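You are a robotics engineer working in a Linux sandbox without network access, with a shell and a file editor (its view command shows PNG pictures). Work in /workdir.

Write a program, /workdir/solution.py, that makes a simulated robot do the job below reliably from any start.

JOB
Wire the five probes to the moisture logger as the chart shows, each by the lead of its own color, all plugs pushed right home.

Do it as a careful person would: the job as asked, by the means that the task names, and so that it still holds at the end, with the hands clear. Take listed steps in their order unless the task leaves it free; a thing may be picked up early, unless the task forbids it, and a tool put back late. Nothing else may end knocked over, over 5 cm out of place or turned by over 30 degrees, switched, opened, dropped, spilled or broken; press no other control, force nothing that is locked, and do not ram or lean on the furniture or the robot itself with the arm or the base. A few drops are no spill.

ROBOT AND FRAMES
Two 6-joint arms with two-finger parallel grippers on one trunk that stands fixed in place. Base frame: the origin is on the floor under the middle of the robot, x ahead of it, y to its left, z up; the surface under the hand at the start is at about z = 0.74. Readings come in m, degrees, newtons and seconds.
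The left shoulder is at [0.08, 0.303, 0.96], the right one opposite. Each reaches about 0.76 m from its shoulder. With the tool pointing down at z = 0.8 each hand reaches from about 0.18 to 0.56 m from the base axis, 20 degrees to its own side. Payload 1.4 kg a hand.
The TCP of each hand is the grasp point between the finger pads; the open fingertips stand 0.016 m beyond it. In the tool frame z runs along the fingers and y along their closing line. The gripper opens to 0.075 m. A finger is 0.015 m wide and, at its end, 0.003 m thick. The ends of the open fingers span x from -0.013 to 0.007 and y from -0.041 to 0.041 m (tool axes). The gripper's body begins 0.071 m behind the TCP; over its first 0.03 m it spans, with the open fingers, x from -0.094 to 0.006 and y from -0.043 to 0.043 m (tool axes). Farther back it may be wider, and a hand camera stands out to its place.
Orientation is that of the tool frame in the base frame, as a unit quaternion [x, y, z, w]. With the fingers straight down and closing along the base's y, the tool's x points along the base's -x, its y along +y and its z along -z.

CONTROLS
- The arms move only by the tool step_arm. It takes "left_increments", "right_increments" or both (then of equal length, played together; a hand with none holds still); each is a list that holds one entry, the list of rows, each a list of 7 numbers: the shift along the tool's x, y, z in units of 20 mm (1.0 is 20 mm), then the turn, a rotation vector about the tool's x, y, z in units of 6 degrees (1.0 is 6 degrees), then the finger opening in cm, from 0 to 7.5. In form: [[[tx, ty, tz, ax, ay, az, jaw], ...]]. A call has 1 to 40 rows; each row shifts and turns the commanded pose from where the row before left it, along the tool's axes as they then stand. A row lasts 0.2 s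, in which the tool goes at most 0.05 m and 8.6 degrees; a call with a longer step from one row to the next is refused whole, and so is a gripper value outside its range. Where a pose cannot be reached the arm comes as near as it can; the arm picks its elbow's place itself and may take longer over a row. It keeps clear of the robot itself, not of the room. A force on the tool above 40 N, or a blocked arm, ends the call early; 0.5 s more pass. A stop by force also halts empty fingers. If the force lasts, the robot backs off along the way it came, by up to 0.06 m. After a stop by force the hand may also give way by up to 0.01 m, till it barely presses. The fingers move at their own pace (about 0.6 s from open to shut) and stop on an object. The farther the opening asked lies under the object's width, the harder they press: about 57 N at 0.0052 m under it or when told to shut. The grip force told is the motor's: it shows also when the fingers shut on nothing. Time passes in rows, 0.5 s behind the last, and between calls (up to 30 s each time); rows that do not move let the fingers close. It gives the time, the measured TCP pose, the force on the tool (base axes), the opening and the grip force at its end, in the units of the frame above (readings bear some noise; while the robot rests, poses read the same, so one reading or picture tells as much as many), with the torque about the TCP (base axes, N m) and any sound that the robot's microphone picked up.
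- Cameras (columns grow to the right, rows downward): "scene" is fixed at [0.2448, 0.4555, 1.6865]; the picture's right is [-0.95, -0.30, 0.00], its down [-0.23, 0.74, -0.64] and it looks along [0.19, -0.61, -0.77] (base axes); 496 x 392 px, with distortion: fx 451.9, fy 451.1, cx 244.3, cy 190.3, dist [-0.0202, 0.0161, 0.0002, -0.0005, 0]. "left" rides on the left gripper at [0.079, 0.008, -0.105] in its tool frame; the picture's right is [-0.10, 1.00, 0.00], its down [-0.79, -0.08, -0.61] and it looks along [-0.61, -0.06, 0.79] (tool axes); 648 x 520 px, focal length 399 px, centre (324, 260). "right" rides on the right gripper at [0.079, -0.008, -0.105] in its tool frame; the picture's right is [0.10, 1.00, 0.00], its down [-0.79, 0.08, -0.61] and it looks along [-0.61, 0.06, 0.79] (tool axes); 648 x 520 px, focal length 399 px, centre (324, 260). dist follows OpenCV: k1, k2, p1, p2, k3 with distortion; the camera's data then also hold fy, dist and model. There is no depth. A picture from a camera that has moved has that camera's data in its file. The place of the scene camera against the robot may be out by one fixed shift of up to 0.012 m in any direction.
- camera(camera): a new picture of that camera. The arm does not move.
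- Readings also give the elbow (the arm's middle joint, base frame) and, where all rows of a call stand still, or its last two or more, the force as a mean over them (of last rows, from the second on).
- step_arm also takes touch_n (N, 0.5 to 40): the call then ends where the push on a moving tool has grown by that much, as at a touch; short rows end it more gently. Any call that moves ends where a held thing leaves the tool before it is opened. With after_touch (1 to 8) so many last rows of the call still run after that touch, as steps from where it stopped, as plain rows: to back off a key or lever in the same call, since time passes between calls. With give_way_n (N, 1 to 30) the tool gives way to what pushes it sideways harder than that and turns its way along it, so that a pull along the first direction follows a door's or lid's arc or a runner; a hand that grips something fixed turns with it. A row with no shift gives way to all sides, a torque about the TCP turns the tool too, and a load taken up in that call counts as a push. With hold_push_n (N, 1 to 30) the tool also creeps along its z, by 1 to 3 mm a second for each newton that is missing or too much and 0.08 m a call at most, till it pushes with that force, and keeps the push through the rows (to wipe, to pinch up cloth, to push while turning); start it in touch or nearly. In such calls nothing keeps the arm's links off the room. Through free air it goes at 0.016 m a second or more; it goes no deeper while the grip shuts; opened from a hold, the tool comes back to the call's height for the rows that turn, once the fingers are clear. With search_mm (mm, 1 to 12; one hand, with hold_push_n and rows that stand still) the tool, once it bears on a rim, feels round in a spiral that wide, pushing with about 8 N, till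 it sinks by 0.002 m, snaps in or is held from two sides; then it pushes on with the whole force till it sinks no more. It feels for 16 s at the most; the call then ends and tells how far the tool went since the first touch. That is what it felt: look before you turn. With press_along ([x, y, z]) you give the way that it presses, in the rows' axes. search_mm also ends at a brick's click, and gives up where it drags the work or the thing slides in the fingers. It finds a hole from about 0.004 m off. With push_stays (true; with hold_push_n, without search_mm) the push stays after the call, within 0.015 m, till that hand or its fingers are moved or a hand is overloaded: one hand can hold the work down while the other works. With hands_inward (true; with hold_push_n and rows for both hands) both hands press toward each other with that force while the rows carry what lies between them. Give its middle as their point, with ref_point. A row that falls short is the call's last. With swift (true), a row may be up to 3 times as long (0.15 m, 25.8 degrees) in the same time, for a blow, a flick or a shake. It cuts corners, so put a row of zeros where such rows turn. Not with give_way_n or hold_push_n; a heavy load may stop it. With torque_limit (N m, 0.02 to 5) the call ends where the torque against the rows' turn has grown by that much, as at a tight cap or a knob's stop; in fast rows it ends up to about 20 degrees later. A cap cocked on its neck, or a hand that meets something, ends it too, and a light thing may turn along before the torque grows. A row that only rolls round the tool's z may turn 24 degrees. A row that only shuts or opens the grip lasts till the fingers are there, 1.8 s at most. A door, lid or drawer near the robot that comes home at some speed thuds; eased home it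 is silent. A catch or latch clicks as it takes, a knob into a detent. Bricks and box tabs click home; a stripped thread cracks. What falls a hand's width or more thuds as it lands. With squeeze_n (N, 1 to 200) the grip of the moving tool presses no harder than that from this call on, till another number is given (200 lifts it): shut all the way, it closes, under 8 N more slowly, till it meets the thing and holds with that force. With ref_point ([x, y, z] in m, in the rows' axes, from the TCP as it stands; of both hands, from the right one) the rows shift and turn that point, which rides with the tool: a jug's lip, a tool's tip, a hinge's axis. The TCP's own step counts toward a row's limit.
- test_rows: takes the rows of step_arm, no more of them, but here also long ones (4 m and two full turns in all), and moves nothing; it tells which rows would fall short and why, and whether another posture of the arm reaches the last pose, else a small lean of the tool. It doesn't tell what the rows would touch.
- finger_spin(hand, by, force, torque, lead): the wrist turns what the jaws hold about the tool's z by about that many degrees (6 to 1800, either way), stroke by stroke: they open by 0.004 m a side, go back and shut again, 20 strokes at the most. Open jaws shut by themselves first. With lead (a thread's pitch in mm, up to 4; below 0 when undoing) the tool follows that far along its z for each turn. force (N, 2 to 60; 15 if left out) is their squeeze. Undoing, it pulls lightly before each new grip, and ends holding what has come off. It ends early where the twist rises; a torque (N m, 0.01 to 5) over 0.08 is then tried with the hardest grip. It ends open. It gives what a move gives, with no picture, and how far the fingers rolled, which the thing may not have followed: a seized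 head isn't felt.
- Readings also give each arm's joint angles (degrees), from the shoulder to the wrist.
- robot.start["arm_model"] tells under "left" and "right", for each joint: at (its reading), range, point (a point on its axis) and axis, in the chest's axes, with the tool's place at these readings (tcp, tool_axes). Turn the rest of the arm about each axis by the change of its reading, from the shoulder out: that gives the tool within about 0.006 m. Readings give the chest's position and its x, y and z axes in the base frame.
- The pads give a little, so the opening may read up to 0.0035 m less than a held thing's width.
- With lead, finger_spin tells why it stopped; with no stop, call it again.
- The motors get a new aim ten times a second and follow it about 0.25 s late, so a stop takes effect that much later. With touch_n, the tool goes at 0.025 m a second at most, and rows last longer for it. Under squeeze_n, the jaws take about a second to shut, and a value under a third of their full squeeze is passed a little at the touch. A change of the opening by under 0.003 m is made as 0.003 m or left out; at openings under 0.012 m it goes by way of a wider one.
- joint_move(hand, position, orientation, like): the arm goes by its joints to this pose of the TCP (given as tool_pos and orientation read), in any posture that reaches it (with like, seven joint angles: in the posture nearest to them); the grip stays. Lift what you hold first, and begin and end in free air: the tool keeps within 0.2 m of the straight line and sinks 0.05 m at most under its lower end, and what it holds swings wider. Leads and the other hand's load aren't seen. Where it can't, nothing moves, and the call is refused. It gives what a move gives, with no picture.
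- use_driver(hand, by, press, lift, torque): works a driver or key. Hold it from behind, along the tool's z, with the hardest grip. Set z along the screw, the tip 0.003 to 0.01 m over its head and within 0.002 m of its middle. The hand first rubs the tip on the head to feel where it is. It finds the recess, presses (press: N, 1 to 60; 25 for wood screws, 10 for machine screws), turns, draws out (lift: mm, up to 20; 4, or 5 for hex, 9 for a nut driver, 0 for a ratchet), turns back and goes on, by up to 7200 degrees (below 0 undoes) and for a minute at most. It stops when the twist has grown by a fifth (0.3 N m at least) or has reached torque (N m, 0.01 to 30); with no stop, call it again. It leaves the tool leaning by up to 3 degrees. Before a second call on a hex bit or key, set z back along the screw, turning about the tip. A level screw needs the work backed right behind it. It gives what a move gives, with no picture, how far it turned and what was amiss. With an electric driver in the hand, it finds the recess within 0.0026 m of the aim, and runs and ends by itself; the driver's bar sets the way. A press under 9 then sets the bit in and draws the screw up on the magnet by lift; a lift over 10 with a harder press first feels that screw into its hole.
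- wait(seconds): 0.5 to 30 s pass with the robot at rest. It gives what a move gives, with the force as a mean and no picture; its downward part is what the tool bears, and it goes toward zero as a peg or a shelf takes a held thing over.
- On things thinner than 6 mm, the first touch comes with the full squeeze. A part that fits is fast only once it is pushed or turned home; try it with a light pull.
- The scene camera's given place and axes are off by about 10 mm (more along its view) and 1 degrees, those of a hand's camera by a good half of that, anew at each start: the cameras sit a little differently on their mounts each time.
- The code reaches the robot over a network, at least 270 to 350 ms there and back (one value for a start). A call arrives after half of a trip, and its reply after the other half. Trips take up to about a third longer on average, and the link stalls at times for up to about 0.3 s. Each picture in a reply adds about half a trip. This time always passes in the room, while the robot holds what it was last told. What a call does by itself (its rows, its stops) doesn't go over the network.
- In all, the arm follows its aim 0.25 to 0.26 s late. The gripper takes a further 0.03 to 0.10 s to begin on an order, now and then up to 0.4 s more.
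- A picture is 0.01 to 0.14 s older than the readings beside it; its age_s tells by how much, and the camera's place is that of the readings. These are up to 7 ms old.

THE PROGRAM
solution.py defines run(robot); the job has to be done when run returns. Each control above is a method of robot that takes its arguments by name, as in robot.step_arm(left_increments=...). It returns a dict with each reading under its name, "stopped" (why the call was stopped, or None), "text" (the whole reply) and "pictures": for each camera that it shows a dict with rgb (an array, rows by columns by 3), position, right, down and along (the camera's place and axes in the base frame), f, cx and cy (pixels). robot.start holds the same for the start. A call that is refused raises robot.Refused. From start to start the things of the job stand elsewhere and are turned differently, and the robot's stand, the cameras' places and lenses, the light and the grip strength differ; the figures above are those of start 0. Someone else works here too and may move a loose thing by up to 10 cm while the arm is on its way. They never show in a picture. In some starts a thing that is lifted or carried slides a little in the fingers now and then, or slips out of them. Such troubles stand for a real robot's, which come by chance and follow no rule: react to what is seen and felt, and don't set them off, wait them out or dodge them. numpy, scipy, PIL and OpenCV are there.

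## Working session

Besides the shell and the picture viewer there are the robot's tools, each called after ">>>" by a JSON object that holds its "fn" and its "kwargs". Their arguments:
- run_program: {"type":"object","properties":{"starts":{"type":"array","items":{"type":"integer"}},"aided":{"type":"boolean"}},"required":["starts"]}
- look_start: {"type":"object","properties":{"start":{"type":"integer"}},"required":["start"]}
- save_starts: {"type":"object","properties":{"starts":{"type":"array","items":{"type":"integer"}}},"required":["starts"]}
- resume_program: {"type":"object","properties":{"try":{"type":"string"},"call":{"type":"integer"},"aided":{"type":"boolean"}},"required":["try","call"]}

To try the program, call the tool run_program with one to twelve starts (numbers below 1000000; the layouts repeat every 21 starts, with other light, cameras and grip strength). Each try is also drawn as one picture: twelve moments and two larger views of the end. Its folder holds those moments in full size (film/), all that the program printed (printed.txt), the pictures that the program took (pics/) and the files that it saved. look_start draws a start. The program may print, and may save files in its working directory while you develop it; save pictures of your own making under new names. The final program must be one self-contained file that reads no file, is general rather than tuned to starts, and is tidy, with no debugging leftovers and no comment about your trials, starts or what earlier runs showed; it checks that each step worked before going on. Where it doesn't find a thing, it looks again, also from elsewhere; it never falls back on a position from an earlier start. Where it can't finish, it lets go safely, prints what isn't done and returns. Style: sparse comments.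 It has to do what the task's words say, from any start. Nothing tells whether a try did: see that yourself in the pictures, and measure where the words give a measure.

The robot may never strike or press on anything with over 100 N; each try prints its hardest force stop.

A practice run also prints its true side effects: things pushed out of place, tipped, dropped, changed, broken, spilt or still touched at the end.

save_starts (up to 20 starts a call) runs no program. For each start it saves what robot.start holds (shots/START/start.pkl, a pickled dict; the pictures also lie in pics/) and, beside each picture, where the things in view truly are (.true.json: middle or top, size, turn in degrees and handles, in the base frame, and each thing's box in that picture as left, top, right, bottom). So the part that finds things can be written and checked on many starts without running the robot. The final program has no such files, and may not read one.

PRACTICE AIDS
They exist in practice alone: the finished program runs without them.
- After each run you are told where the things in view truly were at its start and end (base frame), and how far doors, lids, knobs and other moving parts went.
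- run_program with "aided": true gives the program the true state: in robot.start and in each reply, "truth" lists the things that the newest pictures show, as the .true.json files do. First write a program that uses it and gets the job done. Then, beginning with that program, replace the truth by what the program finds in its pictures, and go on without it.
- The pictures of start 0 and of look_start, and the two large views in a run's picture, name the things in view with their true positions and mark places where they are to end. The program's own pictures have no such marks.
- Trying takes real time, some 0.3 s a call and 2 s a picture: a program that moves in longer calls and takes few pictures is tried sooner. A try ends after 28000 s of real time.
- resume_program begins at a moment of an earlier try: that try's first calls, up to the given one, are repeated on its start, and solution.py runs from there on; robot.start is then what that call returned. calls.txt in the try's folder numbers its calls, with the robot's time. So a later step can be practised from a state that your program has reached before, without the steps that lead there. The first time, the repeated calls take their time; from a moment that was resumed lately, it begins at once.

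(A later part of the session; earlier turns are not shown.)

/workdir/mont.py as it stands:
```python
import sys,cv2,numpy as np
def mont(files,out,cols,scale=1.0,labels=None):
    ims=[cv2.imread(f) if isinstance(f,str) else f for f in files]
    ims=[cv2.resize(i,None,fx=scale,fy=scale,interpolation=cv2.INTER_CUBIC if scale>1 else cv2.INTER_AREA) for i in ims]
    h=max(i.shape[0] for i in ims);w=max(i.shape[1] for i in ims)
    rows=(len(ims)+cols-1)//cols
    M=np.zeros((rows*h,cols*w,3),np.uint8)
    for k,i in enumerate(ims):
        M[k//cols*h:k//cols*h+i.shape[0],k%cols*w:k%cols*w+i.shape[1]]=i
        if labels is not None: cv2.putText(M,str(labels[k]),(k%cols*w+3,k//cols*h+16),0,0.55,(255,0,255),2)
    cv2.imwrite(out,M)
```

```bash
cd /workdir && cat src/bench.py src/plan.py
```

```text
def outside(a, b):
    return np.hypot(np.maximum(a, 0), np.maximum(b, 0)) + np.minimum(np.maximum(a, b), 0)


class Bench:
    """Where the logger and the probes stand, and which plugs are in."""

    def __init__(self):
        self.logger = None
        self.sockets = {}
        self.block_yaw = 0.0
        self.wiring = {}
        self.seated = set()
        self.plugs = {colour: [] for colour in COLOURS}
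        self.cords = {colour: np.zeros((0, 7)) for colour in COLOURS}
        self.ground = self.chart = self.lid_pattern = None

    def ports(self, logger=None):
        x, y, yaw = self.logger if logger is None else logger
        return np.array([x, y, PORT_Z]) + np.outer(np.arange(-2, 3) * PORT_PITCH, [np.cos(yaw), np.sin(yaw), 0])

    def set_ports(self, points):
        along = points[-1] - points[0]
        self.logger = np.r_[points.mean(axis=0)[:2], np.arctan2(along[1], along[0])]

    def boxes(self):
        """The logger and the wood block: middle, long axis, half length, half width, top."""
        along = heading(np.degrees(self.logger[2]))
        boxes = [(flat(self.logger) - PORT_SETBACK * np.cross(UP, along), along, 0.12, 0.0425, PORT_Z)]
        if "green" in self.sockets:
            boxes.append((flat(self.sockets["green"]), heading(self.block_yaw), 0.07, 0.0475, PROBE_TOP))
        return boxes

    def lid(self, skew=0, margin=0):
        half = 0.126 + margin, 0.048 + margin
        return level_grid(at_height(self.logger, PORT_Z), np.degrees(self.logger[2]) + skew, half, 0.001)

    def posts(self):
        """All that is round: middle, radius, top."""
        posts = [(hole, 0.008, hole[2] + 0.042) for hole in (self.hole(*key) for key in self.seated)]
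        for colour, socket in self.sockets.items():
            posts.append((socket, SOCKET_RADIUS, SOCKET_Z))
            if colour == "white":
                posts += [(socket, 0.029, PROBE_TOP), (socket, 0.052, TABLE + 0.008)]
            elif colour != "green":
                posts.append((socket, 0.05, PROBE_TOP))
        return posts

    def hole(self, colour, end):
        return self.sockets[colour] if end == "probe" else self.ports()[self.wiring[colour]]

    def anchor(self, colour):
        """The top of the one plug of this lead that is in, or None."""
        return next((self.hole(*key) + 0.04 * UP for key in self.seated if key[0] == colour), None)

    def clearance(self, points, chart=True):
        """The distance of points from the nearest thing on the table."""
        sides = [(lengths((points - middle)[..., :2]) - radius, top) for middle, radius, top in self.posts()]
        for middle, along, long, wide, top in self.boxes():
            a, b = abs((points - middle) @ along) - long, abs((points - middle) @ np.cross(UP, along)) - wide
            sides.append((outside(a, b), top))
        room = np.min([outside(side, points[..., 2] - top) for side, top in sides], axis=0)
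        if chart and self.chart is not None:
            room = np.minimum(room, self.mapped(self.chart, points) + 0.3 * (points[..., 2] - TABLE))
        return room

    def litter_room(self, points, but):
        """The distance of each set of points from the loose plugs, leaving out the plug at the given place."""
        room = np.ones(len(points))
        for centre, axis in itertools.chain(*self.plugs.values()):
            spine = centre + np.outer([-0.011, -0.004, 0.004, 0.011], axis)
            gap = lengths(points[:, :, None] - spine).min(axis=(1, 2)) - PLUG_RADIUS
            room = np.where(lengths(but - centre) > 0.006, np.minimum(room, gap), room)
        return room

    def walls(self):
        """Places on upright faces to lever a pin against, the way into the face, and how little they are liked."""
        for k, (middle, along, long, wide, top) in enumerate(self.boxes()):
            across = np.cross(UP, along)
            for normal, depth, side, half in ((along, long, across, wide), (across, wide, along, 0.05)):
                for sign, shift in itertools.product((-1, 1), np.linspace(0.0125 - half, half - 0.0125, 7)):
                    point = middle + sign * depth * normal + shift * side + (top - 0.017) * UP
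                    yield point, -sign * normal, 4 * k + 20 * abs(shift)
        for colour, socket in self.sockets.items():
            for angle in range(0, 360, 15) if colour not in ("green", "white") else ():
                yield at_height(socket, PROBE_TOP - 0.017) + 0.05 * heading(angle), -heading(angle), 3

    def in_sight(self, view, points):
        """Whether nothing stands between the camera and points on the table."""
        rise = (view.origin - points) / (view.origin[2] - points[..., 2:])
        seen = np.min([self.clearance(points + rise * h, False) for h in (0.004, 0.02, 0.035, 0.045, 0.06)], axis=0) > 0
        if self.chart is not None:
            seen &= (self.mapped(self.chart, points) > 0) & (self.mapped(self.ground, points) > -0.03)
        return seen

    @staticmethod
    def mapped(grid, points):
        return sample(grid, (points[..., 1::-1] - MAP_CORNER[::-1]) / MAP_CELL)

    def footing(self, points):
        """How much free table there is round these points."""
        return np.minimum(self.clearance(points), self.mapped(self.ground, points))

    def note(self, view):
        """Bring the cords and the places of the probes and the logger up to date with a picture."""
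        for colour, uv in find_sockets(view):
            socket = view.on_plane(uv, SOCKET_Z)
            if (colour, "probe") not in self.seated and norm(socket - view.origin) < 0.4:
                if colour not in self.sockets or 0.01 < norm(socket - self.sockets[colour]) < 0.13:
                    log('  SOCKET MOVED', view.n, colour, socket * 1000)
                    self.sockets[colour] = socket
        self.track_logger(view)
        for colour, cord in self.cords.items():
            cord = np.vstack([find_cord(view, colour, self), cord[~self.shown(view, cord[:, :3])]])
            self.cords[colour] = cord[np.unique(np.rint(cord[:, :3] / 0.005), axis=0, return_index=True)[1]]

    def shown(self, view, points):
        return view.shows(points) & self.in_sight(view, points) & (lengths(points - view.origin) < 0.42)

    def track_logger(self, view):
        """Find the lid's print in a picture and follow the logger if it has moved. False if it is not found."""
        def fit(skew, reach):
            return (*match(pattern(view, self.lid(skew, reach)), self.lid_pattern), skew)

        if view.shows(self.lid()).mean() < 0.2 or norm(view.origin - self.ports()[2]) > 0.45:
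            return False
        score, shift, skew = fit(0, 0.008)
        log('  lid', view.n, round(float(score), 2), shift, 'share', view.shows(self.lid()).mean().round(2))
        if score < 0.5:
            score, shift, skew = max((fit(skew, 0.11) for skew in range(-30, 31, 3)), key=lambda f: f[0] - abs(f[2]) / 300)
            log('  lid wide', round(float(score), 2), shift, skew)
        if score > 0.5 and (skew or norm(shift) > 6):
            yaw = self.logger[2] + np.radians(skew)
            self.logger = np.r_[self.logger[:2] + (turn(UP * yaw) @ np.r_[shift, 0])[:2] / 1000, yaw]
            log('  LOGGER MOVED', self.logger * 1000)
        return score > 0.5

    def map_table(self, views):
        """Distances to the table's rim and to the foot of the chart, and how the wood block is turned."""
        points = np.dstack(np.meshgrid(*(np.arange(n) * MAP_CELL + c for n, c in zip(MAP_SIZE, MAP_CORNER)),
                                       [TABLE], indexing="ij"))
        bare = np.any([view.shows(points) & (sample(view.table, view.project(points)) > 0.5) for view in views], axis=0)
        disc = cv2.getStructuringElement(cv2.MORPH_ELLIPSE, (9, 9))
        room = self.clearance(points, False)
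        top = cv2.morphologyEx(np.uint8(bare | (room < 0.015)), cv2.MORPH_OPEN, np.ones((3, 3)))
        top = cv2.morphologyEx(top, cv2.MORPH_CLOSE, disc)
        behind = points[..., 0] > self.logger[0] + 0.12
        top[behind & (room < 0.06)] = 1
        labels = cv2.connectedComponents(top)[1]
        top = labels == np.median(labels[room < 0])

        def distance(mask):
            inner, outer = (cv2.distanceTransform(np.uint8(m), cv2.DIST_L2, 5) for m in (mask, ~mask))
            return (inner - outer) * MAP_CELL

        self.ground = distance(top)
        self.chart = distance(top | (points[..., 0] < self.logger[0] + 0.22) | (abs(points[..., 1] - self.logger[1]) > 0.4))
        self.turn_block(views)

    def turn_block(self, views):
        if "green" not in self.sockets:
            return
        rim = np.array([(a * 0.066, b * 0.0435, 0) for a in np.linspace(-1, 1, 13) for b in np.linspace(-1, 1, 9)
                        if max(abs(a), abs(b)) == 1])
        yaws = np.arange(0, 180, 1.5)
        points = at_height(self.sockets["green"], PROBE_TOP) + rim @ turns(UP, np.radians(yaws)).transpose(0, 2, 1)
        misses = sum(np.sum(view.shows(points) & (sample(view.shade("wood"), view.project(points)) < 0), axis=1)
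                     for view in views if view.shows(self.sockets["green"]))
        if np.ndim(misses):
            self.block_yaw = yaws[sum(np.roll(misses, k) * (6 - abs(k)) for k in range(-5, 6)).argmin()]

    def guess_sockets(self, sights):
        middle = self.ports()[2]
        for colour in COLOURS:
            points = np.reshape([view.on_plane(uv, SOCKET_Z) for view, _, sockets in sights
                                 for c, uv in sockets if c == colour], (-1, 3))
            points = points[(lengths(points - middle) < 0.5) & (abs(points[:, 0] - middle[0]) < 0.26)]
            if len(points):
                close = lengths(points[:, None] - points) < 0.04
                self.sockets[colour] = np.median(points[close[close.sum(axis=1).argmax()]], axis=0)

    def calibrate(self, arms, tips, sights, loose):
        """Fit the joints' and cameras' errors together with the places of the ports and sockets."""
        colours = list(self.sockets)
        marks = []
        for view, rings, sockets in sights:
            seen = [(5 + colours.index(c), uv) for c, uv in sockets
                    if c in colours and norm(view.on_plane(uv, SOCKET_Z) - self.sockets[c]) < (0.05 if loose else 0.015)]
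            points = view.on_plane(rings, PORT_Z)
            row = row_of_ports(points)
            if row is not None:
                seen += enumerate(rings[row])
            elif not loose:
                gaps = lengths(points[:, None] - self.ports())
                seen += [(gap.argmin(), uv) for gap, uv in zip(gaps, rings) if gap.min() < 0.012]
            if seen:
                marks.append((view, [k for k, _ in seen], np.array([uv for _, uv in seen])))
        errors = np.r_[np.radians([1, 1, 1, 2, 1.5, 3]), [0.01] * 3, np.radians([0.7] * 3)]
        spread = np.r_[errors, errors, 0.1, 0.1, 0.3, [0.1] * 2 * len(colours)]
        prior = np.r_[np.zeros(24), self.logger, np.ravel([self.sockets[c][:2] for c in colours])]

        def misses(x):
            arms[0].errors, arms[1].errors, self.logger = x[:12], x[12:24], x[24:27]
            self.sockets.update({c: np.r_[xy, SOCKET_Z] for c, xy in zip(colours, x[27:].reshape(-1, 2))})
            points = np.vstack([self.ports()] + [self.sockets[c] for c in colours])
            out = [(x - prior) / spread]
            for view, which, uv in marks:
                view.origin, view.axes = view.arm.eye(*view.arm.pose(view.q))
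                out.append((view.project(points[which]) - uv).ravel())
            for view, uv in tips:
                view.origin, view.axes = view.arm.eye(np.zeros(3), np.eye(3))
                out.append((view.project(FINGERTIPS) - uv).ravel())
            return np.concatenate(out)

        fit = least_squares(misses, np.r_[arms[0].errors, arms[1].errors, prior[24:]], x_scale=spread,
                            loss="soft_l1" if loose else "cauchy", f_scale=2.0, max_nfev=25)
        left = misses(fit.x)[len(prior):]
        for view, _, _ in sights:
            view.place()
        log('calibrated', len(left), np.median(abs(left)).round(2), np.mean(abs(left) > 3).round(2), self.logger * 1000, {c: s[:2] * 1000 for c, s in self.sockets.items()})
        for arm in arms: log(arm.side, np.degrees(arm.errors[:6]), arm.errors[6:9] * 1000, np.degrees(arm.errors[9:]))


def hand_points():
    """Points on the shut fingers, the gripper's body and the camera (tool axes), and the finger each moves with."""
    z, flank, thick = np.array(FINGER[::-1]).T
    points = []
    for h in np.linspace(0.016, -0.054, 8):
        back = np.interp(h, z, flank)
        points += [(x, sign * np.interp(h, z, thick), h, sign)
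                   for x in np.linspace(0.007, back, 2 - int(back / 0.02)) for sign in (-1, 1)]
    points += itertools.product(np.linspace(-0.094, 0.006, 6), np.linspace(-0.05, 0.05, 6), (-0.062, -0.1), [0])
    points += [(x, y, z, 0) for x, z in ((0.03, -0.085), (0.055, -0.088), (0.08, -0.09), (0.1, -0.1), (0.108, -0.125))
               for y in (-0.028, -0.01, 0.01, 0.028)]
    return np.array(points)[:, :3], np.outer(np.array(points)[:, 3], [0, 0.5, 0])


HAND, HAND_OPENS = hand_points()


def hand_at(p, R, opening):
    return p[..., None, :] + (HAND + np.multiply.outer(opening, HAND_OPENS)) @ np.swapaxes(R, -1, -2)


def hand_room(bench, points):
    return np.minimum(bench.clearance(points).min(axis=-1), points[..., HAND[:, 2] < -0.02, 2].min(axis=-1) - TABLE)


def grasp_pose(centre, axis, radius, tilt):
    """The pose that pinches a level rod with the fingertips down on what it lies on."""
    R = np.stack([axis, np.cross(axis, UP), 0 * axis - UP], axis=-1) @ tilt
    corners = np.array([(x, y * (radius + 0.003), 0.016) for x in (-0.004, 0.007) for y in (-1, 1)])
    up = R[..., 2, :]
    depth = (radius + (up @ corners.T).min(axis=-1)) / up[..., 2]
    return centre - depth[..., None] * R[..., 2], R


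def plan_grasp(arm, bench, rods, radius, angles):
    """The cheapest grasp of one of the rods (middles, axes, costs) at one of the angles (skew, lean, pitch, cost)."""
    centres, axes, costs = (np.repeat(part, len(angles), axis=0) for part in rods)
    tilts = np.tile(Rot.from_euler("ZXY", angles[:, :3], degrees=True).as_matrix(), (len(rods[0]), 1, 1))
    p, R = grasp_pose(centres, axes, radius, tilts)
    above = p - HOVER * R[..., 2]
    margin = np.minimum(arm.margin(p, R), arm.margin(above, R))
    costs = costs + np.tile(angles[:, 3], len(rods[0])) + 0.3 * np.maximum(10 - margin, 0)
    order = np.argsort(costs)
    order = order[margin[order] > 2]
    best = Grasp(np.inf)
    for part in np.split(order, np.arange(100, len(order), 100))[:40]:
        if not len(part) or costs[part[0]] > best.cost:
            break
        for spare, penalty in ((0.018, 0), (0.011, 2)):
            opening = 2 * radius + spare + 0.014 * abs(tilts[part, 0, 1])
            low = hand_at(p[part], R[part], opening)
            room = np.minimum(hand_room(bench, low), hand_room(bench, hand_at(above[part], R[part], opening)))
            room = np.minimum(room, bench.litter_room(low[:, :8], centres[part]) + 0.003)
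            total = np.where(room > 0.002, costs[part] + penalty + 600 * np.maximum(0.012 - room, 0), np.inf)
            if total.min() < best.cost:
                k = part[total.argmin()]
                best = Grasp(total.min(), arm, centres[k], axes[k], radius, tilts[k], opening[total.argmin()], k // len(angles))
    return best


def plan_pivot(arm, bench, held, goal, start, tug):
    """The cheapest wall at which a plug, held at that angle to the fingers, can be levered round to the goal."""
    best = np.inf, None
    for point, inward, penalty in bench.walls():
        cost = penalty + 10 * norm(flat(point - start)) + tug(point)
        if cost < best[0]:
            p, R = (np.array(part) for part in zip(*pivot_path(point, inward, held, goal, 0, np.linspace(0, 1, 4))))
            p, R = np.vstack([p, p[:1] - 0.02 * inward, p[-1:] + 0.08 * UP]), R[[0, 1, 2, 3, 0, 3]]
            margin = arm.margin(p, R).min()
            room = hand_room(bench, hand_at(p, R, 0.013)).min() if margin > 3 else 0
            room = min(room, bench.clearance(point - 0.035 * inward) - 0.012)
            cost += 0.3 * max(10 - margin, 0) + 400 * max(0.008 - room, 0)
            if room > 0.002 and cost < best[0]:
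                best = cost, (point, inward)
    return best


def leaning(toward, lean):
    """The camera on that side, the fingers pointing down and away from it."""
    return frame(-UP * np.cos(np.radians(lean)) - toward * np.sin(np.radians(lean)), toward)


def pivot_path(point, inward, held, goal, overlap, stages):
    """Poses that carry the pinch up and toward a wall, round the pin's tip, which stays at that point of it."""
    poses = []
    for u in stages:
        slope = np.radians(30 + 55 * u)
        R = leaning(inward, (held - 60) * (1 - u) + (goal - 10) * u)
        pinch = point + inward * (overlap * min(0.3 + 5 * u, 1) - LEVER * np.cos(slope))
        poses.append((pinch + UP * LEVER * (1.1 * np.sin(slope) - 0.05) - R @ PINCH, R))
    return poses


def plan_seat(arm, bench, hole, plug, trail):
    """The cost and the axes of the best way to hold a plug (tip and axis in the tool's axes) upright over a hole."""
    upright = frame(-UP, unit(arm.base - flat(hole))) @ frame(plug[1], np.array([1.0, 0, 0])).T
    rolls = np.arange(-100, 101, 10)
    R = turns(UP, np.radians(rolls)) @ upright
    p = hole - R @ plug[0]
    margin = np.minimum(arm.margin(p + 0.04 * UP, R), arm.margin(p - 0.04 * UP, R))
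    room = bench.clearance(hand_at(p - PIN_LENGTH * UP, R, 0.024)[:, HAND[:, 2] < -0.02]).min(axis=-1)
    costs = abs(rolls) / 60 + 2 * (1 + R[:, :, 0] @ trail) + 0.3 * np.maximum(15 - margin, 0) + 300 * np.maximum(0.02 - room, 0)
    costs[(margin < 2) | (room < 0.002)] = np.inf
    return costs.min(), R[costs.argmin()]


def held_at(angle):
    """The tip and the axis, in the tool's axes, of a plug that points so many degrees away from the fingers."""
    axis = turn([0, np.radians(angle), 0]) @ UP
    return PINCH + (LEVER - 0.002) * axis, axis


def gripped(grasp):
    return held_at(np.sign(grasp.tilt[0, 0]) * np.degrees(np.arccos(grasp.tilt[0, 2])))


def grasp_angles(skews, leans, pitches, lean_scale, best_pitch=0):
    angles = np.array(list(itertools.product(skews, leans, pitches)), float)
    skew, lean, pitch = angles.T
    return np.column_stack([angles, 5 * abs(np.sin(np.radians(skew))) + (lean / lean_scale) ** 2 + abs(pitch - best_pitch) / 15])


ANY_SKEW = (0, 20, -20, 40, -40, 180, 160, -160, 140, -140)
CORD_ANGLES = grasp_angles(ANY_SKEW, (0, 8, -8, 15, -15), (0, 12, -12, 24, -24, -36, -44), 8)
PLUG_ANGLES = grasp_angles(ANY_SKEW, (0, 8, -8, 16, -16, 24, -24, 31, -31), (0, 12, -12, 24, -24), 12)
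PIN_FIRST_ANGLES = grasp_angles((0, 12, -12, 25, -25), (0, 6, -6, 12, -12), (-15, -8, 0, 8, 15, 22), 6, 12)


def hanging_pose(arm, p, toward):
    """The pose at p with the camera on that side that leans away from the base no more than it must."""
    R = np.array([arm.upright(p, toward, lean) for lean in range(0, 86, 5)])
    return p, R[np.minimum(arm.margin(p, R), 8).argmax()]


def spots(bench, colour, length):
    """Places beside the logger for plugs to lie pin first: cost, the foremost tip and the way out; the best first."""
    middle, along = bench.boxes()[0][:2]
    port, probe = (bench.hole(colour, end) for end in ENDS)
    others = np.vstack([cord[:, :3] for c, cord in bench.cords.items() if c != colour])
    others = np.vstack([others] + [centre for c, plugs in bench.plugs.items() if c != colour for centre, _ in plugs])
    found = []
    for sign, gap, shift, skew in itertools.product((-1, 1), (0.05, 0.08, 0.12, 0.17), np.linspace(-0.06, 0.06, 9),
                                                    (-24, -12, 0, 12, 24)):
        out = turn(UP * np.radians(skew)) @ along * sign
        tip = middle + sign * (0.12 + gap) * along + shift * np.cross(UP, along) + TABLE * UP
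        bed = tip + np.outer(np.linspace(0.015, length, 5), out)
        tail = bed[-1] + np.outer([0.05, 0.1, 0.15], out)
        cost = 300 * max(0.065 - bench.footing(bed).min(), 0) + 100 * max(0.03 - bench.footing(tail).min(), 0)
        cost += 150 * (0.04 - lengths(bed[:, None] - others).min(initial=0.04))
        found.append((cost + abs(skew) / 20 + 30 * norm(flat(tip - port)) + 20 * norm(flat(tip - probe)), tip, out))
    return sorted(found, key=lambda spot: spot[0])


def plan_lay(arm, bench, colour, short, long, side):
    """The cost and the hand's poses for laying out a lead that hangs in two strands, the short one on that side."""
    anchor = bench.anchor(colour)
    for cost, tip, out in spots(bench, colour, long - short + 0.05):
        toward = np.cross(UP, out) * -np.sign(np.cross(UP, out)[0])
        step = 0.015 * side * toward
        corners = [tip - step + (long + 0.13) * UP, tip - step - 0.02 * out + (long + 0.01) * UP,
                   tip + step + (long - short) * out + short * UP, tip + step + (long + 0.005) * out + 0.02 * UP]
        if anchor is None or lengths(corners - anchor).max() < LEAD_LENGTH - short - 0.08:
            poses = [hanging_pose(arm, p, toward) for p in corners]
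            if min(arm.margin(*pose) for pose in poses) > 3 and hand_room(bench, hand_at(*poses[-1], 0.02)) > 0.003:
                return cost, poses
    return np.inf, None


def plan_place(arm, bench, colour, plug):
    """The cost and the pose for putting a held plug down beside the logger, and the way out from there."""
    anchor = bench.anchor(colour)
    for cost, tip, out in spots(bench, colour, 0.05):
        p, R = hanging_pose(arm, tip + LEVER * out + 0.02 * UP, -out * np.sign(plug[1][0]))
        ends = np.array([plug[0], plug[0] - 0.014 * plug[1], plug[0] - 0.045 * plug[1], [0, 0, 0.016]]) @ R[2]
        p[2] = TABLE - np.min(ends - [0, 0.005, 0.005, 0.001])
        if anchor is None or norm(p - anchor) < 0.36:
            if arm.margin(np.array([p, p + 0.1 * UP + 0.05 * out]), R).min() > 2 and hand_room(bench, hand_at(p, R, 0.024)) > 0.004:
                return cost, (p, R), out
    return np.inf, None, None
```

```bash
cd /workdir && cat src/job.py; cat dev.py
```

```text
class Unfinished(Exception):
    pass


class Job:
    def __init__(self, robot):
        self.robot = robot
        self.arms = [Arm(robot, side) for side in ("left", "right")]
        self.bench = Bench()
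        self.busy = None

    def park(self, arm):
        outward = heading(60 * arm.sign)
        p = arm.base + 0.3 * outward + 1.05 * UP
        arm.travel(p, arm.upright(p, -outward, 25))

    def use(self, arm):
        if self.busy not in (None, arm):
            self.park(self.busy)
        self.busy = arm
        return arm

    def nearest(self, point):
        return min(self.arms, key=lambda arm: norm(arm.base - flat(point)) - 0.06 * (arm is self.busy))

    def glance(self, target, distance=0.3, roll=0, arm=None):
        """A picture from above the target, or None if no arm gets there."""
        arm = arm or self.nearest(target)
        inward = unit(arm.base - flat(target))
        for lean, extra in sorted(itertools.product(range(0, 55, 6), range(-100, 101, 20)),
                                  key=lambda c: c[0] + abs(c[1]) / 2):
            R = arm.upright(target, turn(UP * np.radians(roll + extra)) @ inward, lean)
            eye, axes = arm.eye(np.zeros(3), R)
            sight = axes @ unit([0, -0.3, 1])
            p = target - sight * max(distance, (0.9 + eye[2] - target[2]) / max(-sight[2], 0.3)) - eye
            if arm.margin(p, R) > 4:
                if arm.held is None:
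                    arm.jaw = 7.5
                self.use(arm).travel(p, R)
                return arm.look()
        return None

    def survey(self):
        """Find the logger, the probes, the table's rim and the leads, and calibrate both arms on the way."""
        bench, sights, tips = self.bench, [], []

        def note(view):
            if view is not None:
                sights.append((view, find_rings(view), find_sockets(view)))

        self.park(self.arms[1])
        for arm in self.arms:
            for bearing, radius, lean in ((50, 0.3, 3), (30, 0.42, 10), (0, 0.42, 10), (0, 0.23, 0),
                                          (-40, 0.29, 3), (-32, 0.42, 10)):
                outward = heading(bearing * arm.sign)
                p = arm.base + radius * outward + UP
                self.use(arm).travel(p, arm.upright(p, -outward, lean))
                note(arm.look())
        for attempt in range(6):
            points = max((view.on_plane(rings, PORT_Z) for view, rings, _ in sights[::-1]),
                         key=lambda points: len(points) + 10 * (row_of_ports(points) is not None))
            if row_of_ports(points) is not None:
                bench.set_ports(points[row_of_ports(points)])
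                break
            if len(points):
                note(self.glance(np.median(points, axis=0), 0.36, (0, 40, -40)[attempt % 3]))
        else:
            raise Unfinished("the logger was not found")
        ports = bench.ports()
        main = self.nearest(ports[2])
        for arm in sorted(self.arms, key=lambda arm: arm is main):
            if arm is main:
                shots = [(ports[0], 0.24, 70), (ports[1], 0.22, 10), (ports[2] + [0.06, 0, 0], 0.32, 0),
                         (ports[3], 0.22, -20), (ports[4], 0.24, -75)]
            else:
                end = ports[0 if arm.sign > 0 else 4]
                shots = [(end + [0.05, 0, 0], 0.3, 50), (end, 0.28, 0), (end + [0.1, 0.1 * arm.sign, 0], 0.28, -60)]
            for shot in shots:
                note(self.glance(*shot, arm))
            own = [view for view, _, _ in sights if view.arm is arm]
            pixels = find_fingertips(own)
            if pixels is not None:
                tips.append((own[0], pixels))
        bench.guess_sockets(sights)
        for loose in (True, False):
            bench.calibrate(self.arms, tips, sights, loose)
        views = [view for view, _, _ in sights]
        bench.map_table(views)
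        lid = bench.lid()
        bench.lid_pattern = pattern(max(views, key=lambda view: view.shows(lid).mean() - norm(view.origin - ports[2]) / 2), lid)
        for colour in COLOURS:
            bench.plugs[colour] = merge_plugs(views, colour, bench)
        for view in views:
            bench.note(view)
        self.study_chart(main)

    def study_chart(self, arm):
        for aside, lean in itertools.product((0, 0.15, -0.15, 0.3, -0.3), (38, 46)):
            outward = unit(flat(self.bench.ports()[2]) + [0.4, aside, 0] - arm.base)
            p = arm.base + 0.36 * outward + 1.05 * UP
            arm.jaw = 0
            self.use(arm).travel(p, arm.upright(p, -outward, lean))
            self.bench.wiring = read_chart(arm.look())
            if self.bench.wiring:
                return
        raise Unfinished("the chart could not be read")

    def inspect(self, target):
        view = self.glance(target)
        if view is not None:
            self.bench.note(view)
        return view

    def locate(self, colour, count):
        """Look for so many loose plugs of a lead: where they and their cord were last, then all over the table."""
        bench, views, plugs = self.bench, [], []
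        known = [centre for centre, _ in bench.plugs[colour]] + list(trace_cord(bench, colour)[0][::8, :3])
        middle = at_height(bench.ports()[2], TABLE)
        places = [middle + [x, y, 0] for x in (0, 0.27) for y in np.arange(-0.5, 0.51, 0.25)]
        places.sort(key=lambda place: norm(place - (known[0] if known else middle)))
        for k, target in enumerate(known + places):
            if k >= len(known) and len(plugs) >= count:
                break
            if k >= len(known) or not any(bench.shown(view, target + circle(0.02, 8)).mean() > 0.7 for view in views):
                views += filter(None, [self.inspect(target)])
                plugs = merge_plugs(views, colour, bench)[:count]
        bench.plugs[colour] = plugs
        log('located', colour, *[str(c * 1000) + str(a[:2] * 100) for c, a in plugs], len(views), 'views', true_all(views[0], colour, self))

    def tug(self, colour, other, place):
        """The cost of what bringing one plug to that place does to the other, which is in or lies on the table."""
        anchor = self.bench.anchor(colour)
        if anchor is not None:
            return 200 * max(norm(flat(place - anchor)) - 0.3, 0)
        centre, axis = other
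        way = flat(place - centre)
        facing = unit(way) @ axis
        pull = norm(way) - 0.25 + 0.06 * facing
        if pull <= 0:
            return 0
        path = centre + np.outer(np.linspace(0, pull, 6), unit(way))
        room = self.bench.footing(path) - 0.02 - np.linspace(0, 0.25 * pull, 6)
        return (180 + 130 * facing) * pull + 600 * max(-room.min(), 0)

    def plan_plugging(self, colour, end):
        """The best way to pick up a loose plug of this lead and to stand it up for its hole."""
        bench, best = self.bench, (np.inf, None, None)
        hole, plugs = bench.hole(colour, end), bench.plugs[colour]
        if bench.anchor(colour) is None and len(plugs) < 2:
            return best
        for k, (centre, axis) in enumerate(plugs):
            tug = functools.partial(self.tug, colour, plugs[k - 1])
            trail = unit(flat(plugs[k - 1][0] - hole)) if end == "port" else heading(0)
            for arm in self.arms:
                seat, goal = min((plan_seat(arm, bench, hole, held_at(angle), trail)[0] + (angle - 22) / 3, angle)
                                 for angle in (22, 28, 34, 40))
                grasp = plan_grasp(arm, bench, (centre[None], axis[None], np.zeros(1)), PLUG_RADIUS, PIN_FIRST_ANGLES)
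                cost = seat + grasp.cost + tug(hole) * (end == "port")
                log('  option', arm.side, centre * 1000, 'seat', round(seat, 1), goal, 'grasp', round(grasp.cost, 1), 'tug', round(tug(hole), 1)) if np.isfinite(cost) else 0
                if cost < best[0]:
                    pivot = plan_pivot(arm, bench, angle_of(gripped(grasp)), goal, centre, tug)[0]
                    if cost + pivot < best[0]:
                        best = cost + pivot - seat, grasp, (goal, tug, trail)
        return best

    def grasp(self, grasp, colour, squeeze):
        """Come down on a plug or a cord, looking at it twice, and shut the fingers. False if it is not in them."""
        arm, centre, axis = self.use(grasp.arm), grasp.centre, grasp.axis
        arm.jaw = 100 * grasp.opening
        log('grasp', arm.side, grasp.radius, centre * 1000, 'cost', round(grasp.cost, 1), Rot.from_matrix(grasp.tilt).as_euler('ZXY', degrees=True), grasp.opening)
        for gap, go in ((HOVER, arm.travel), (0.024, arm.move)):
            p, R = grasp_pose(centre, axis, grasp.radius, grasp.tilt)
            go(p - gap * R[:, 2], R)
            view = arm.look()
            if grasp.radius == PLUG_RADIUS:
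                seen = [plug[:2] for plug in find_plugs(view, colour, self.bench) if plug[1] @ axis > 0.7]
            else:
                seen = [(rod[:3], rod[3:6] * np.sign(rod[3:6] @ axis)) for rod in find_cord(view, colour, self.bench)]
            seen = sorted((rod for rod in seen if norm(rod[0] - centre) < 0.02), key=lambda rod: norm(rod[0] - centre))
            log('  seen', view.n, *[((r[0] - centre) * 1000, r[1][:2] * 100) for r in seen[:1]])
            if seen:
                centre, axis = seen[0][0], unit(sum(rod[1] for rod in seen[:3]))
            elif gap == HOVER and view.shows(centre + np.outer([-0.022, 0, 0.022], axis)).all():
                return False
        p, R = grasp_pose(centre, axis, grasp.radius, grasp.tilt)
        p = p - 0.002 * axis * (grasp.radius == PLUG_RADIUS)
        arm.move(p - 0.014 * R[:, 2], R, rest=1)
        if norm(np.cross(arm.pose()[0] - p, R[:, 2])) > 0.002:
            arm.inch(arm.joints(p - 0.012 * R[:, 2], R) - arm.q)
        arm.move(p - 0.004 * UP, R, 0.006)
        log('  off', R.T @ (arm.pose()[0] - p) * 1000)
        if arm.pose()[0][2] < p[2] - 0.002:
            arm.move(p - 0.01 * UP, R, 0.006, 1)
        arm.inch(np.zeros(6), 0)
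        arm.grip(0, squeeze_n=squeeze)
        arm.grip(0, 2)
        if arm.holds(grasp.radius):
            arm.move(p - HOVER * R[:, 2], R, 0.015)
        log('  holds', arm.holds(grasp.radius), arm.opening)
        return arm.holds(grasp.radius)

    def let_go(self, arm):
        arm.held = None
        arm.grip(2.4)
        p, R = arm.pose()
        arm.move(p + 0.05 * UP, R, 0.012, 0)

    def put_down(self, arm, colour, plug):
        """Lay the plug that the arm may still hold beside the logger."""
        cost, pose, out = plan_place(arm, self.bench, colour, plug)
        log('put down', round(cost, 1), pose and pose[0] * 1000)
        if pose and arm.holds(PLUG_RADIUS):
            p, R = pose
            if arm.travel(p + 0.05 * out + 0.06 * UP, R) and arm.move(p + 0.02 * UP, R, rest=0):
                arm.move(p, R, 0.008)
            self.bench.plugs[colour].insert(0, (at_height(p, TABLE), -out))
        self.let_go(arm)

    def plan_carry(self, colour):
        """The cheapest grasp for moving a lead, and for a grasp of its cord the poses that lay it out."""
        bench, options = self.bench, [(np.inf, None, None)]
        cord, way = trace_cord(bench, colour)
        some = np.unique(np.rint(cord[:, :3] / 0.015), axis=0, return_index=True)[1]
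        loose = bench.anchor(colour) is None
        costs = 60 * abs(way - (0.22 if loose else 0.13)) + 300 * np.maximum(0.02 - cord[:, 6], 0)
        for arm in self.arms:
            for centre, axis in bench.plugs[colour]:
                grasp = plan_grasp(arm, bench, (centre[None], axis[None], np.zeros(1)), PLUG_RADIUS, PLUG_ANGLES)
                if grasp.arm:
                    options.append((grasp.cost + 30 * loose + plan_place(arm, bench, colour, gripped(grasp))[0], grasp, None))
            grasp = plan_grasp(arm, bench, (cord[some, :3], cord[some, 3:6], costs[some]), CORD_RADIUS, CORD_ANGLES)
            if grasp.arm:
                short = min(way[some][grasp.which] + 0.005, LEAD_LENGTH / 2)
                near = lengths(cord[:, :3] - grasp.centre) < 0.025
                side = -np.sign(grasp.tilt[0, 0] * (cord[near, :3] - grasp.centre) @ grasp.axis @ (way[near] - way[near].mean()))
                cost, poses = plan_lay(arm, bench, colour, short, LEAD_LENGTH - short if loose else short, side * loose)
                options.append((grasp.cost + cost + 6 * (not loose), grasp, poses))
                log('  by cord', arm.side, round(grasp.cost, 1), round(cost, 1), round(short, 2), side)
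        log('  carry options', [round(float(option[0]), 1) for option in options[1:]])
        return min(options, key=lambda option: option[0])

    def carry(self, colour):
        """Bring a lead's loose plugs to where they are easy to pick up."""
        bench = self.bench
        self.inspect(spots(bench, colour, 0.1)[0][1])
        cost, grasp, poses = self.plan_carry(colour)
        if cost == np.inf:
            return
        arm = grasp.arm
        if not self.grasp(grasp, colour, 20):
            self.let_go(arm)
        elif poses is None:
            bench.plugs[colour] = [plug for plug in bench.plugs[colour] if norm(plug[0] - grasp.centre) > 0.005]
            self.put_down(arm, colour, gripped(grasp))
        else:
            self.lay_out(arm, colour, poses)

    def lay_out(self, arm, colour, poses):
        """Lift the held cord till its plugs hang clear, lay it out, and let go once they are seen on the table."""
        bench = self.bench
        count = 2 if bench.anchor(colour) is None else 1
        p, R = arm.pose()
        outward, side = unit(flat(p) - arm.base), turn(np.cross(-UP, R[:, 2])).T @ R[:, 0]
        lifts = [hanging_pose(arm, at_height(p, poses[0][0][2]) - back * outward, side) for back in np.arange(0, 0.3, 0.02)]
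        lifted = max(lifts, key=lambda pose: min(arm.margin(*pose), 3))
        held = arm.follow(arm.line((p, R), lifted, 0.02))
        held = held and arm.play(arm.leading(np.linspace(arm.q, arm.joints(*poses[0]), 25)), 6)
        log('  hanging', arm.pose()[0] * 1000, true_all(arm.look(), colour, self))
        for inward in (0, 0.025, 0.05):
            way = [(p + [inward, 0, 0], R) for p, R in poses]
            way = arm.line(way[0], way[1], 0.02) + arm.line(way[1], way[2], 0.015) + arm.line(way[2], way[3], 0.015)
            low = next(k for k, (p, _) in enumerate(way) if p[2] < TABLE + 0.14)
            if not (held and arm.follow(way[:low + 1])):
                break
            view = arm.look()
            bench.plugs[colour] = [plug[:2] for plug in find_plugs(view, colour, bench)[:count]]
            log('  laid', view.n, 'aim', way[0][0] * 1000, *[c * 1000 for c, a in bench.plugs[colour]], true_all(view, colour, self))
            if len(bench.plugs[colour]) == count or inward == 0.05:
                arm.follow(way[low + 1:])
                break
            held = arm.follow(way[low::-1], 6)
        self.let_go(arm)
        bench.cords[colour] = bench.cords[colour][:0]

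    def stand_up(self, arm, colour, held, goal, tug):
        """Lever the loosely held plug against a wall until it points nearly along the fingers."""
        plug = find_held(arm.look(), colour, held, held)
        wall = plan_pivot(arm, self.bench, held, goal, arm.pose()[0], tug)[1]
        if plug is None or wall is None:
            return False
        log('wall', wall[0] * 1000, wall[1][:2] * 100)
        path = functools.partial(pivot_path, *wall, held, goal)
        (p, R), stage = path(0, [0])[0], 0
        overlap = 0.012 - (norm(plug[0] - PINCH) + 0.002 - LEVER) / 2
        if not (arm.travel(p - 0.02 * wall[1] + 0.05 * UP, R) and arm.move(p - 0.015 * wall[1], R, rest=0)):
            return False
        while plug is not None and angle_of(plug) > goal + 4 and stage < 1.3:
            step = np.clip((angle_of(plug) - goal) / 80, 0.05, 0.2) if stage else 0.6
            arm.follow(path(overlap, np.linspace(stage, stage + step, int(step / 0.07) + 2)))
            stage += step
            log('  stage', round(stage, 2))
            plug = find_held(arm.look(), colour, -10, 62)
        p, R = arm.pose()
        arm.move(p - 0.02 * wall[1], R, 0.01, 0)
        arm.move(p - 0.04 * wall[1] + 0.05 * UP, R)
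        arm.grip(0, 2, squeeze_n=200)
        arm.held = find_held(arm.look(), colour, -10, 62)
        return arm.held is not None and 3 < angle_of(arm.held) < 48

    def sight_hole(self, arm, colour, end, trail):
        """Hold the plug upright over its hole. Gives the hole's place and the pattern round it, or None."""
        bench = self.bench
        for attempt in range(4):
            hole = bench.hole(colour, end)
            cost, R = plan_seat(arm, bench, hole, arm.held, turn(UP * (0, 0, 1.2, -1.2)[attempt]) @ trail)
            if cost == np.inf or not arm.travel(hole + 0.022 * UP - R @ arm.held[0], R):
                return None
            view = arm.look()
            bench.note(view)
            seen = find_hole(view, hole, 0.012) if norm(bench.hole(colour, end) - hole) < 0.008 else None
            log('  hole', view.n, None if seen is None else (seen - hole) * 1000, 'seat', round(cost, 1), true_held(view, colour))
            if seen is not None:
                return seen, pattern(view, level_grid(seen, 0, (0.018, 0.018), 0.0003))
            arm.move(hole + 0.12 * UP - R @ arm.held[0], R)
            bench.note(arm.look())
        return None

    def insert(self, arm, colour, end, trail):
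        """Set the pin down, see how far off the hole it is and set it down again, till it sinks in; then push it home."""
        sighted = self.sight_hole(arm, colour, end, trail)
        if sighted is None:
            return False
        hole, patch = sighted
        R = arm.pose()[1]
        away = unit(flat(hole - arm.eye(*arm.pose())[0]))
        aside = np.cross(UP, away)

        def offset():
            view = arm.look()
            score, shift = match(pattern(view, level_grid(hole, 0, (0.028, 0.028), 0.0003)), patch)
            miss = view.on_plane(view.project(arm.tip()), hole[2]) - hole - 0.0003 * np.r_[shift, 0]
            log('  offset', view.n, np.array([miss @ away, miss @ aside]) * 1000, 'score', round(float(score), 2), 'shift', shift * 0.3, 'tip', (arm.tip() - hole) * 1000, true_held(view, colour))
            return miss

        arc = arm.jacobian()[:, 1]
        arm.move(hole + 0.007 * arc / arc[2] - R @ arm.held[0], R, 0.008)
        arm.snapped, target, near = False, hole, 0
        for _ in range(14):
            if not arm.holds(PLUG_RADIUS):
                return False
            arm.steer(target)
            drop = arm.tip()[2] - target[2] + 0.003
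            for _ in range(4):
                if arm.rise(-drop) > 0.0015 - drop:
                    break
                drop = 0.004
            miss = offset()
            if abs(miss @ aside) < 0.0025 and miss @ away < 0.003:
                if 0.0006 < norm(miss) < 0.0025:
                    arm.press(-4 * UP - 2 * unit(miss))
                arm.press(-12 * UP, 3)
                pressed = offset()
                if arm.snapped or pressed @ away < min(miss @ away - 0.001, -0.004):
                    return self.push_home(arm, hole, away)
                arm.press(-UP, 2)
                miss = offset()
                near += norm(miss) < 0.0012
            bias = 0.0004 * min(near, 4) * turn(UP * 2.4 * near) @ away
            target = arm.tip() - miss + bias
            arm.rise(0.005)
        return False

    def push_home(self, arm, hole, away):
        """Push ever harder, rocking the plug if it sticks, until it snaps in."""
        p, R = arm.pose()
        pivot, aside = hole - 0.004 * UP, np.cross(UP, away)
        rocks = [(0, 0)] * 4 + [(3, 0), (-3, 0), (0, 3), (0, -3), (6, 0), (-6, 0), (0, 0), (0, 0), (0, 0)]
        for force, (a, b) in zip((16, 19, 22, 25) + (24,) * 6 + (28, 32, 36), rocks):
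            if arm.snapped or not arm.holds(PLUG_RADIUS):
                break
            tilt = turn(np.radians(a) * aside + np.radians(b) * away)
            arm.press(-force * UP, 2, arm.joints(pivot + tilt @ (p - pivot), tilt @ R) if a or b else None)
            if not a and not b:
                p, R = arm.pose()
            log('  push', force, a, b, arm.snapped)
        arm.press(0 * UP, 2)
        log('  pushed', true_held(arm.look(), colour))
        return arm.snapped

    def plug_in(self, colour, end, grasp, goal, tug, trail):
        arm, bench, plug = grasp.arm, self.bench, gripped(grasp)
        if not self.grasp(grasp, colour, 5):
            return self.let_go(arm)
        bench.plugs[colour] = [other for other in bench.plugs[colour] if norm(other[0] - grasp.centre) > 0.005]
        if self.stand_up(arm, colour, angle_of(plug), goal, tug) and self.insert(arm, colour, end, trail):
            bench.seated.add((colour, end))
            log('SEATED', colour, end)
            return self.let_go(arm)
        log('FAILED', colour, end)
        p, R = arm.pose()
        arm.move(p + 0.03 * UP, R, 0.006, 0)
        self.put_down(arm, colour, arm.held or plug)

    def wire(self, colour):
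        bench, moves = self.bench, 0
        for _ in range(10):
            ends = [end for end in ENDS if (colour, end) not in bench.seated]
            if not ends:
                return
            checkpoint(self)
            self.locate(colour, len(ends))
            cost, grasp, plan = self.plan_plugging(colour, ends[0])
            log('plan', colour, ends[0], round(cost, 1))
            if cost < 12 + 6 * moves:
                self.plug_in(colour, ends[0], grasp, *plan)
                moves = 0
            else:
                self.carry(colour)
                moves += 1
        raise Unfinished(f"the {colour} lead is not plugged in")


def run(robot):
    job = Job(Spy(robot)) if not RESUME else restore(robot)
    try:
        if not job.bench.wiring:
            job.survey()
        for colour in ("yellow", "blue", "green", "red", "white"):
            job.wire(colour)
    except Unfinished as reason:
        print("Not finished:", reason)
    finally:
        dump(job)
import pickle,glob,time,sys,json,os
from mont import mont
OFFLINE=True
for _f in ('core','dbg','view','arm','see','bench','plan','job'): exec(compile(open(f'/workdir/src/{_f}.py').read(),f'/workdir/src/{_f}.py','exec'))
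def bgr(v): return v.rgb[...,::-1].copy()
def dots(im,uv,c=(0,255,255),r=1):
    for p in np.reshape(uv,(-1,2)):
        if np.all(np.abs(p)<3000): cv2.circle(im,(int(round(p[0]*8)),int(round(p[1]*8))),int(r*8),c,-1,cv2.LINE_AA,3)
class Fake:
    Refused=Exception
def load(run,only=None):
    run=run if run.startswith('runs') else 'runs/'+run
    S=pickle.load(open(run+'/state.pkl','rb')); r=Fake(); r.start=S['start']; job=Job(r)
    for a in job.arms: a.errors=S['errors'][a.side]
    job.bench.__dict__.update(S['bench']); views=[]
    files=sorted(glob.glob(run+'/pics/*.png'),key=lambda f:int(os.path.basename(f).split('_')[0])); files=[f for f in files if '/000_' not in f and 'scene' not in f]
    files=files[-len(S['views']):]
    for d,f in zip(S['views'],files):
        if only is not None and d['n'] not in only: continue
        a=job.arms[d['side']=='right']; a.opening=d['opening']; a.q=d['q']; a.held=d.get('held')
        v=View(dict(d['picture'],rgb=cv2.imread(f)[...,::-1]),a); v.n=d['n']; v.truth=d['truth']; v.file=f; views.append(v)
    return job,views
def load_rec(s):
    f=f'v/rec{s}.pkl'
    r=Fake(); r.start=pickle.load(open(f'shots/{s}/start.pkl','rb')); job=Job(r); views=[]
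    for k,e in enumerate(pickle.load(open(f'runs/012_start{s}/rec.pkl','rb'))):
        a=job.arms[e['side']=='right']; a.opening=e['opening']; v=View(e['pic'],a); v.n=k; v.truth=e['truth']; views.append(v)
    b=job.bench
    if not os.path.exists(f):
        sights=[(v,find_rings(v),find_sockets(v)) for v in views]
        for v,rings,_ in sights:
            P=v.on_plane(rings,PORT_Z); row=row_of_ports(P)
            if row is not None: b.set_ports(P[row])
        tips=[]
        for a in job.arms:
            own=[v for v in views[:12] if v.arm is a]; tips.append((own[0],find_fingertips(own)))
        b.guess_sockets(sights)
        for l in(True,False): b.calibrate(job.arms,tips,sights,l)
        pickle.dump((b.logger,b.sockets,[a.errors for a in job.arms]),open(f,'wb'))
    b.logger,b.sockets,E=pickle.load(open(f,'rb'))
    for a,e in zip(job.arms,E): a.errors=e
    for v in views: v.place()
    return job,views
def mosaic(job,V,z=0.743,cell=0.0015):
    y0=job.bench.logger[1]
    xs=np.arange(0.85,0.22,-cell); ys=np.arange(y0+0.62,y0-0.55,-cell)
    P=np.dstack(np.meshgrid(xs,ys,[z],indexing='ij')); best=np.zeros(P.shape[:2]); im=np.zeros(P.shape,np.uint8)
    for v in V:
        d=v.origin-P; w=d[...,2]/lengths(d)*v.shows(P); m=w>best; best[m]=w[m]; im[m]=sample(bgr(v),v.project(P))[m]
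    return im,lambda p:np.stack([(ys[0]-p[...,1])/cell,(xs[0]-p[...,0])/cell],-1)
BGR=dict(blue=(255,120,0),green=(0,255,0),yellow=(0,255,255),white=(255,255,255),red=(0,0,255))
def draw_bench(job,im,px):
    b=job.bench
    xs=np.arange(0.22,0.85,0.002); ys=np.arange(-1,1,0.002); P=np.dstack(np.meshgrid(xs,ys,[TABLE+0.02],indexing='ij'))
    dots(im,px(P[abs(b.clearance(P))<0.0008]),(255,0,255),0.5); dots(im,px(P[abs(b.mapped(b.ground,P))<0.0015]),(255,255,0),0.5)
def truth_job(s):
    r=Fake(); r.start=pickle.load(open(f'shots/{s}/start.pkl','rb')); job=Job(r); b=job.bench
    T={}
    for c in ('left','right','scene'):
        for t in json.load(open(f'shots/{s}/pics/000_{c}.true.json'))['things']: T[(t['name'],tuple(t['centre']))]=t
    T=list(T.values()); return job,T
```

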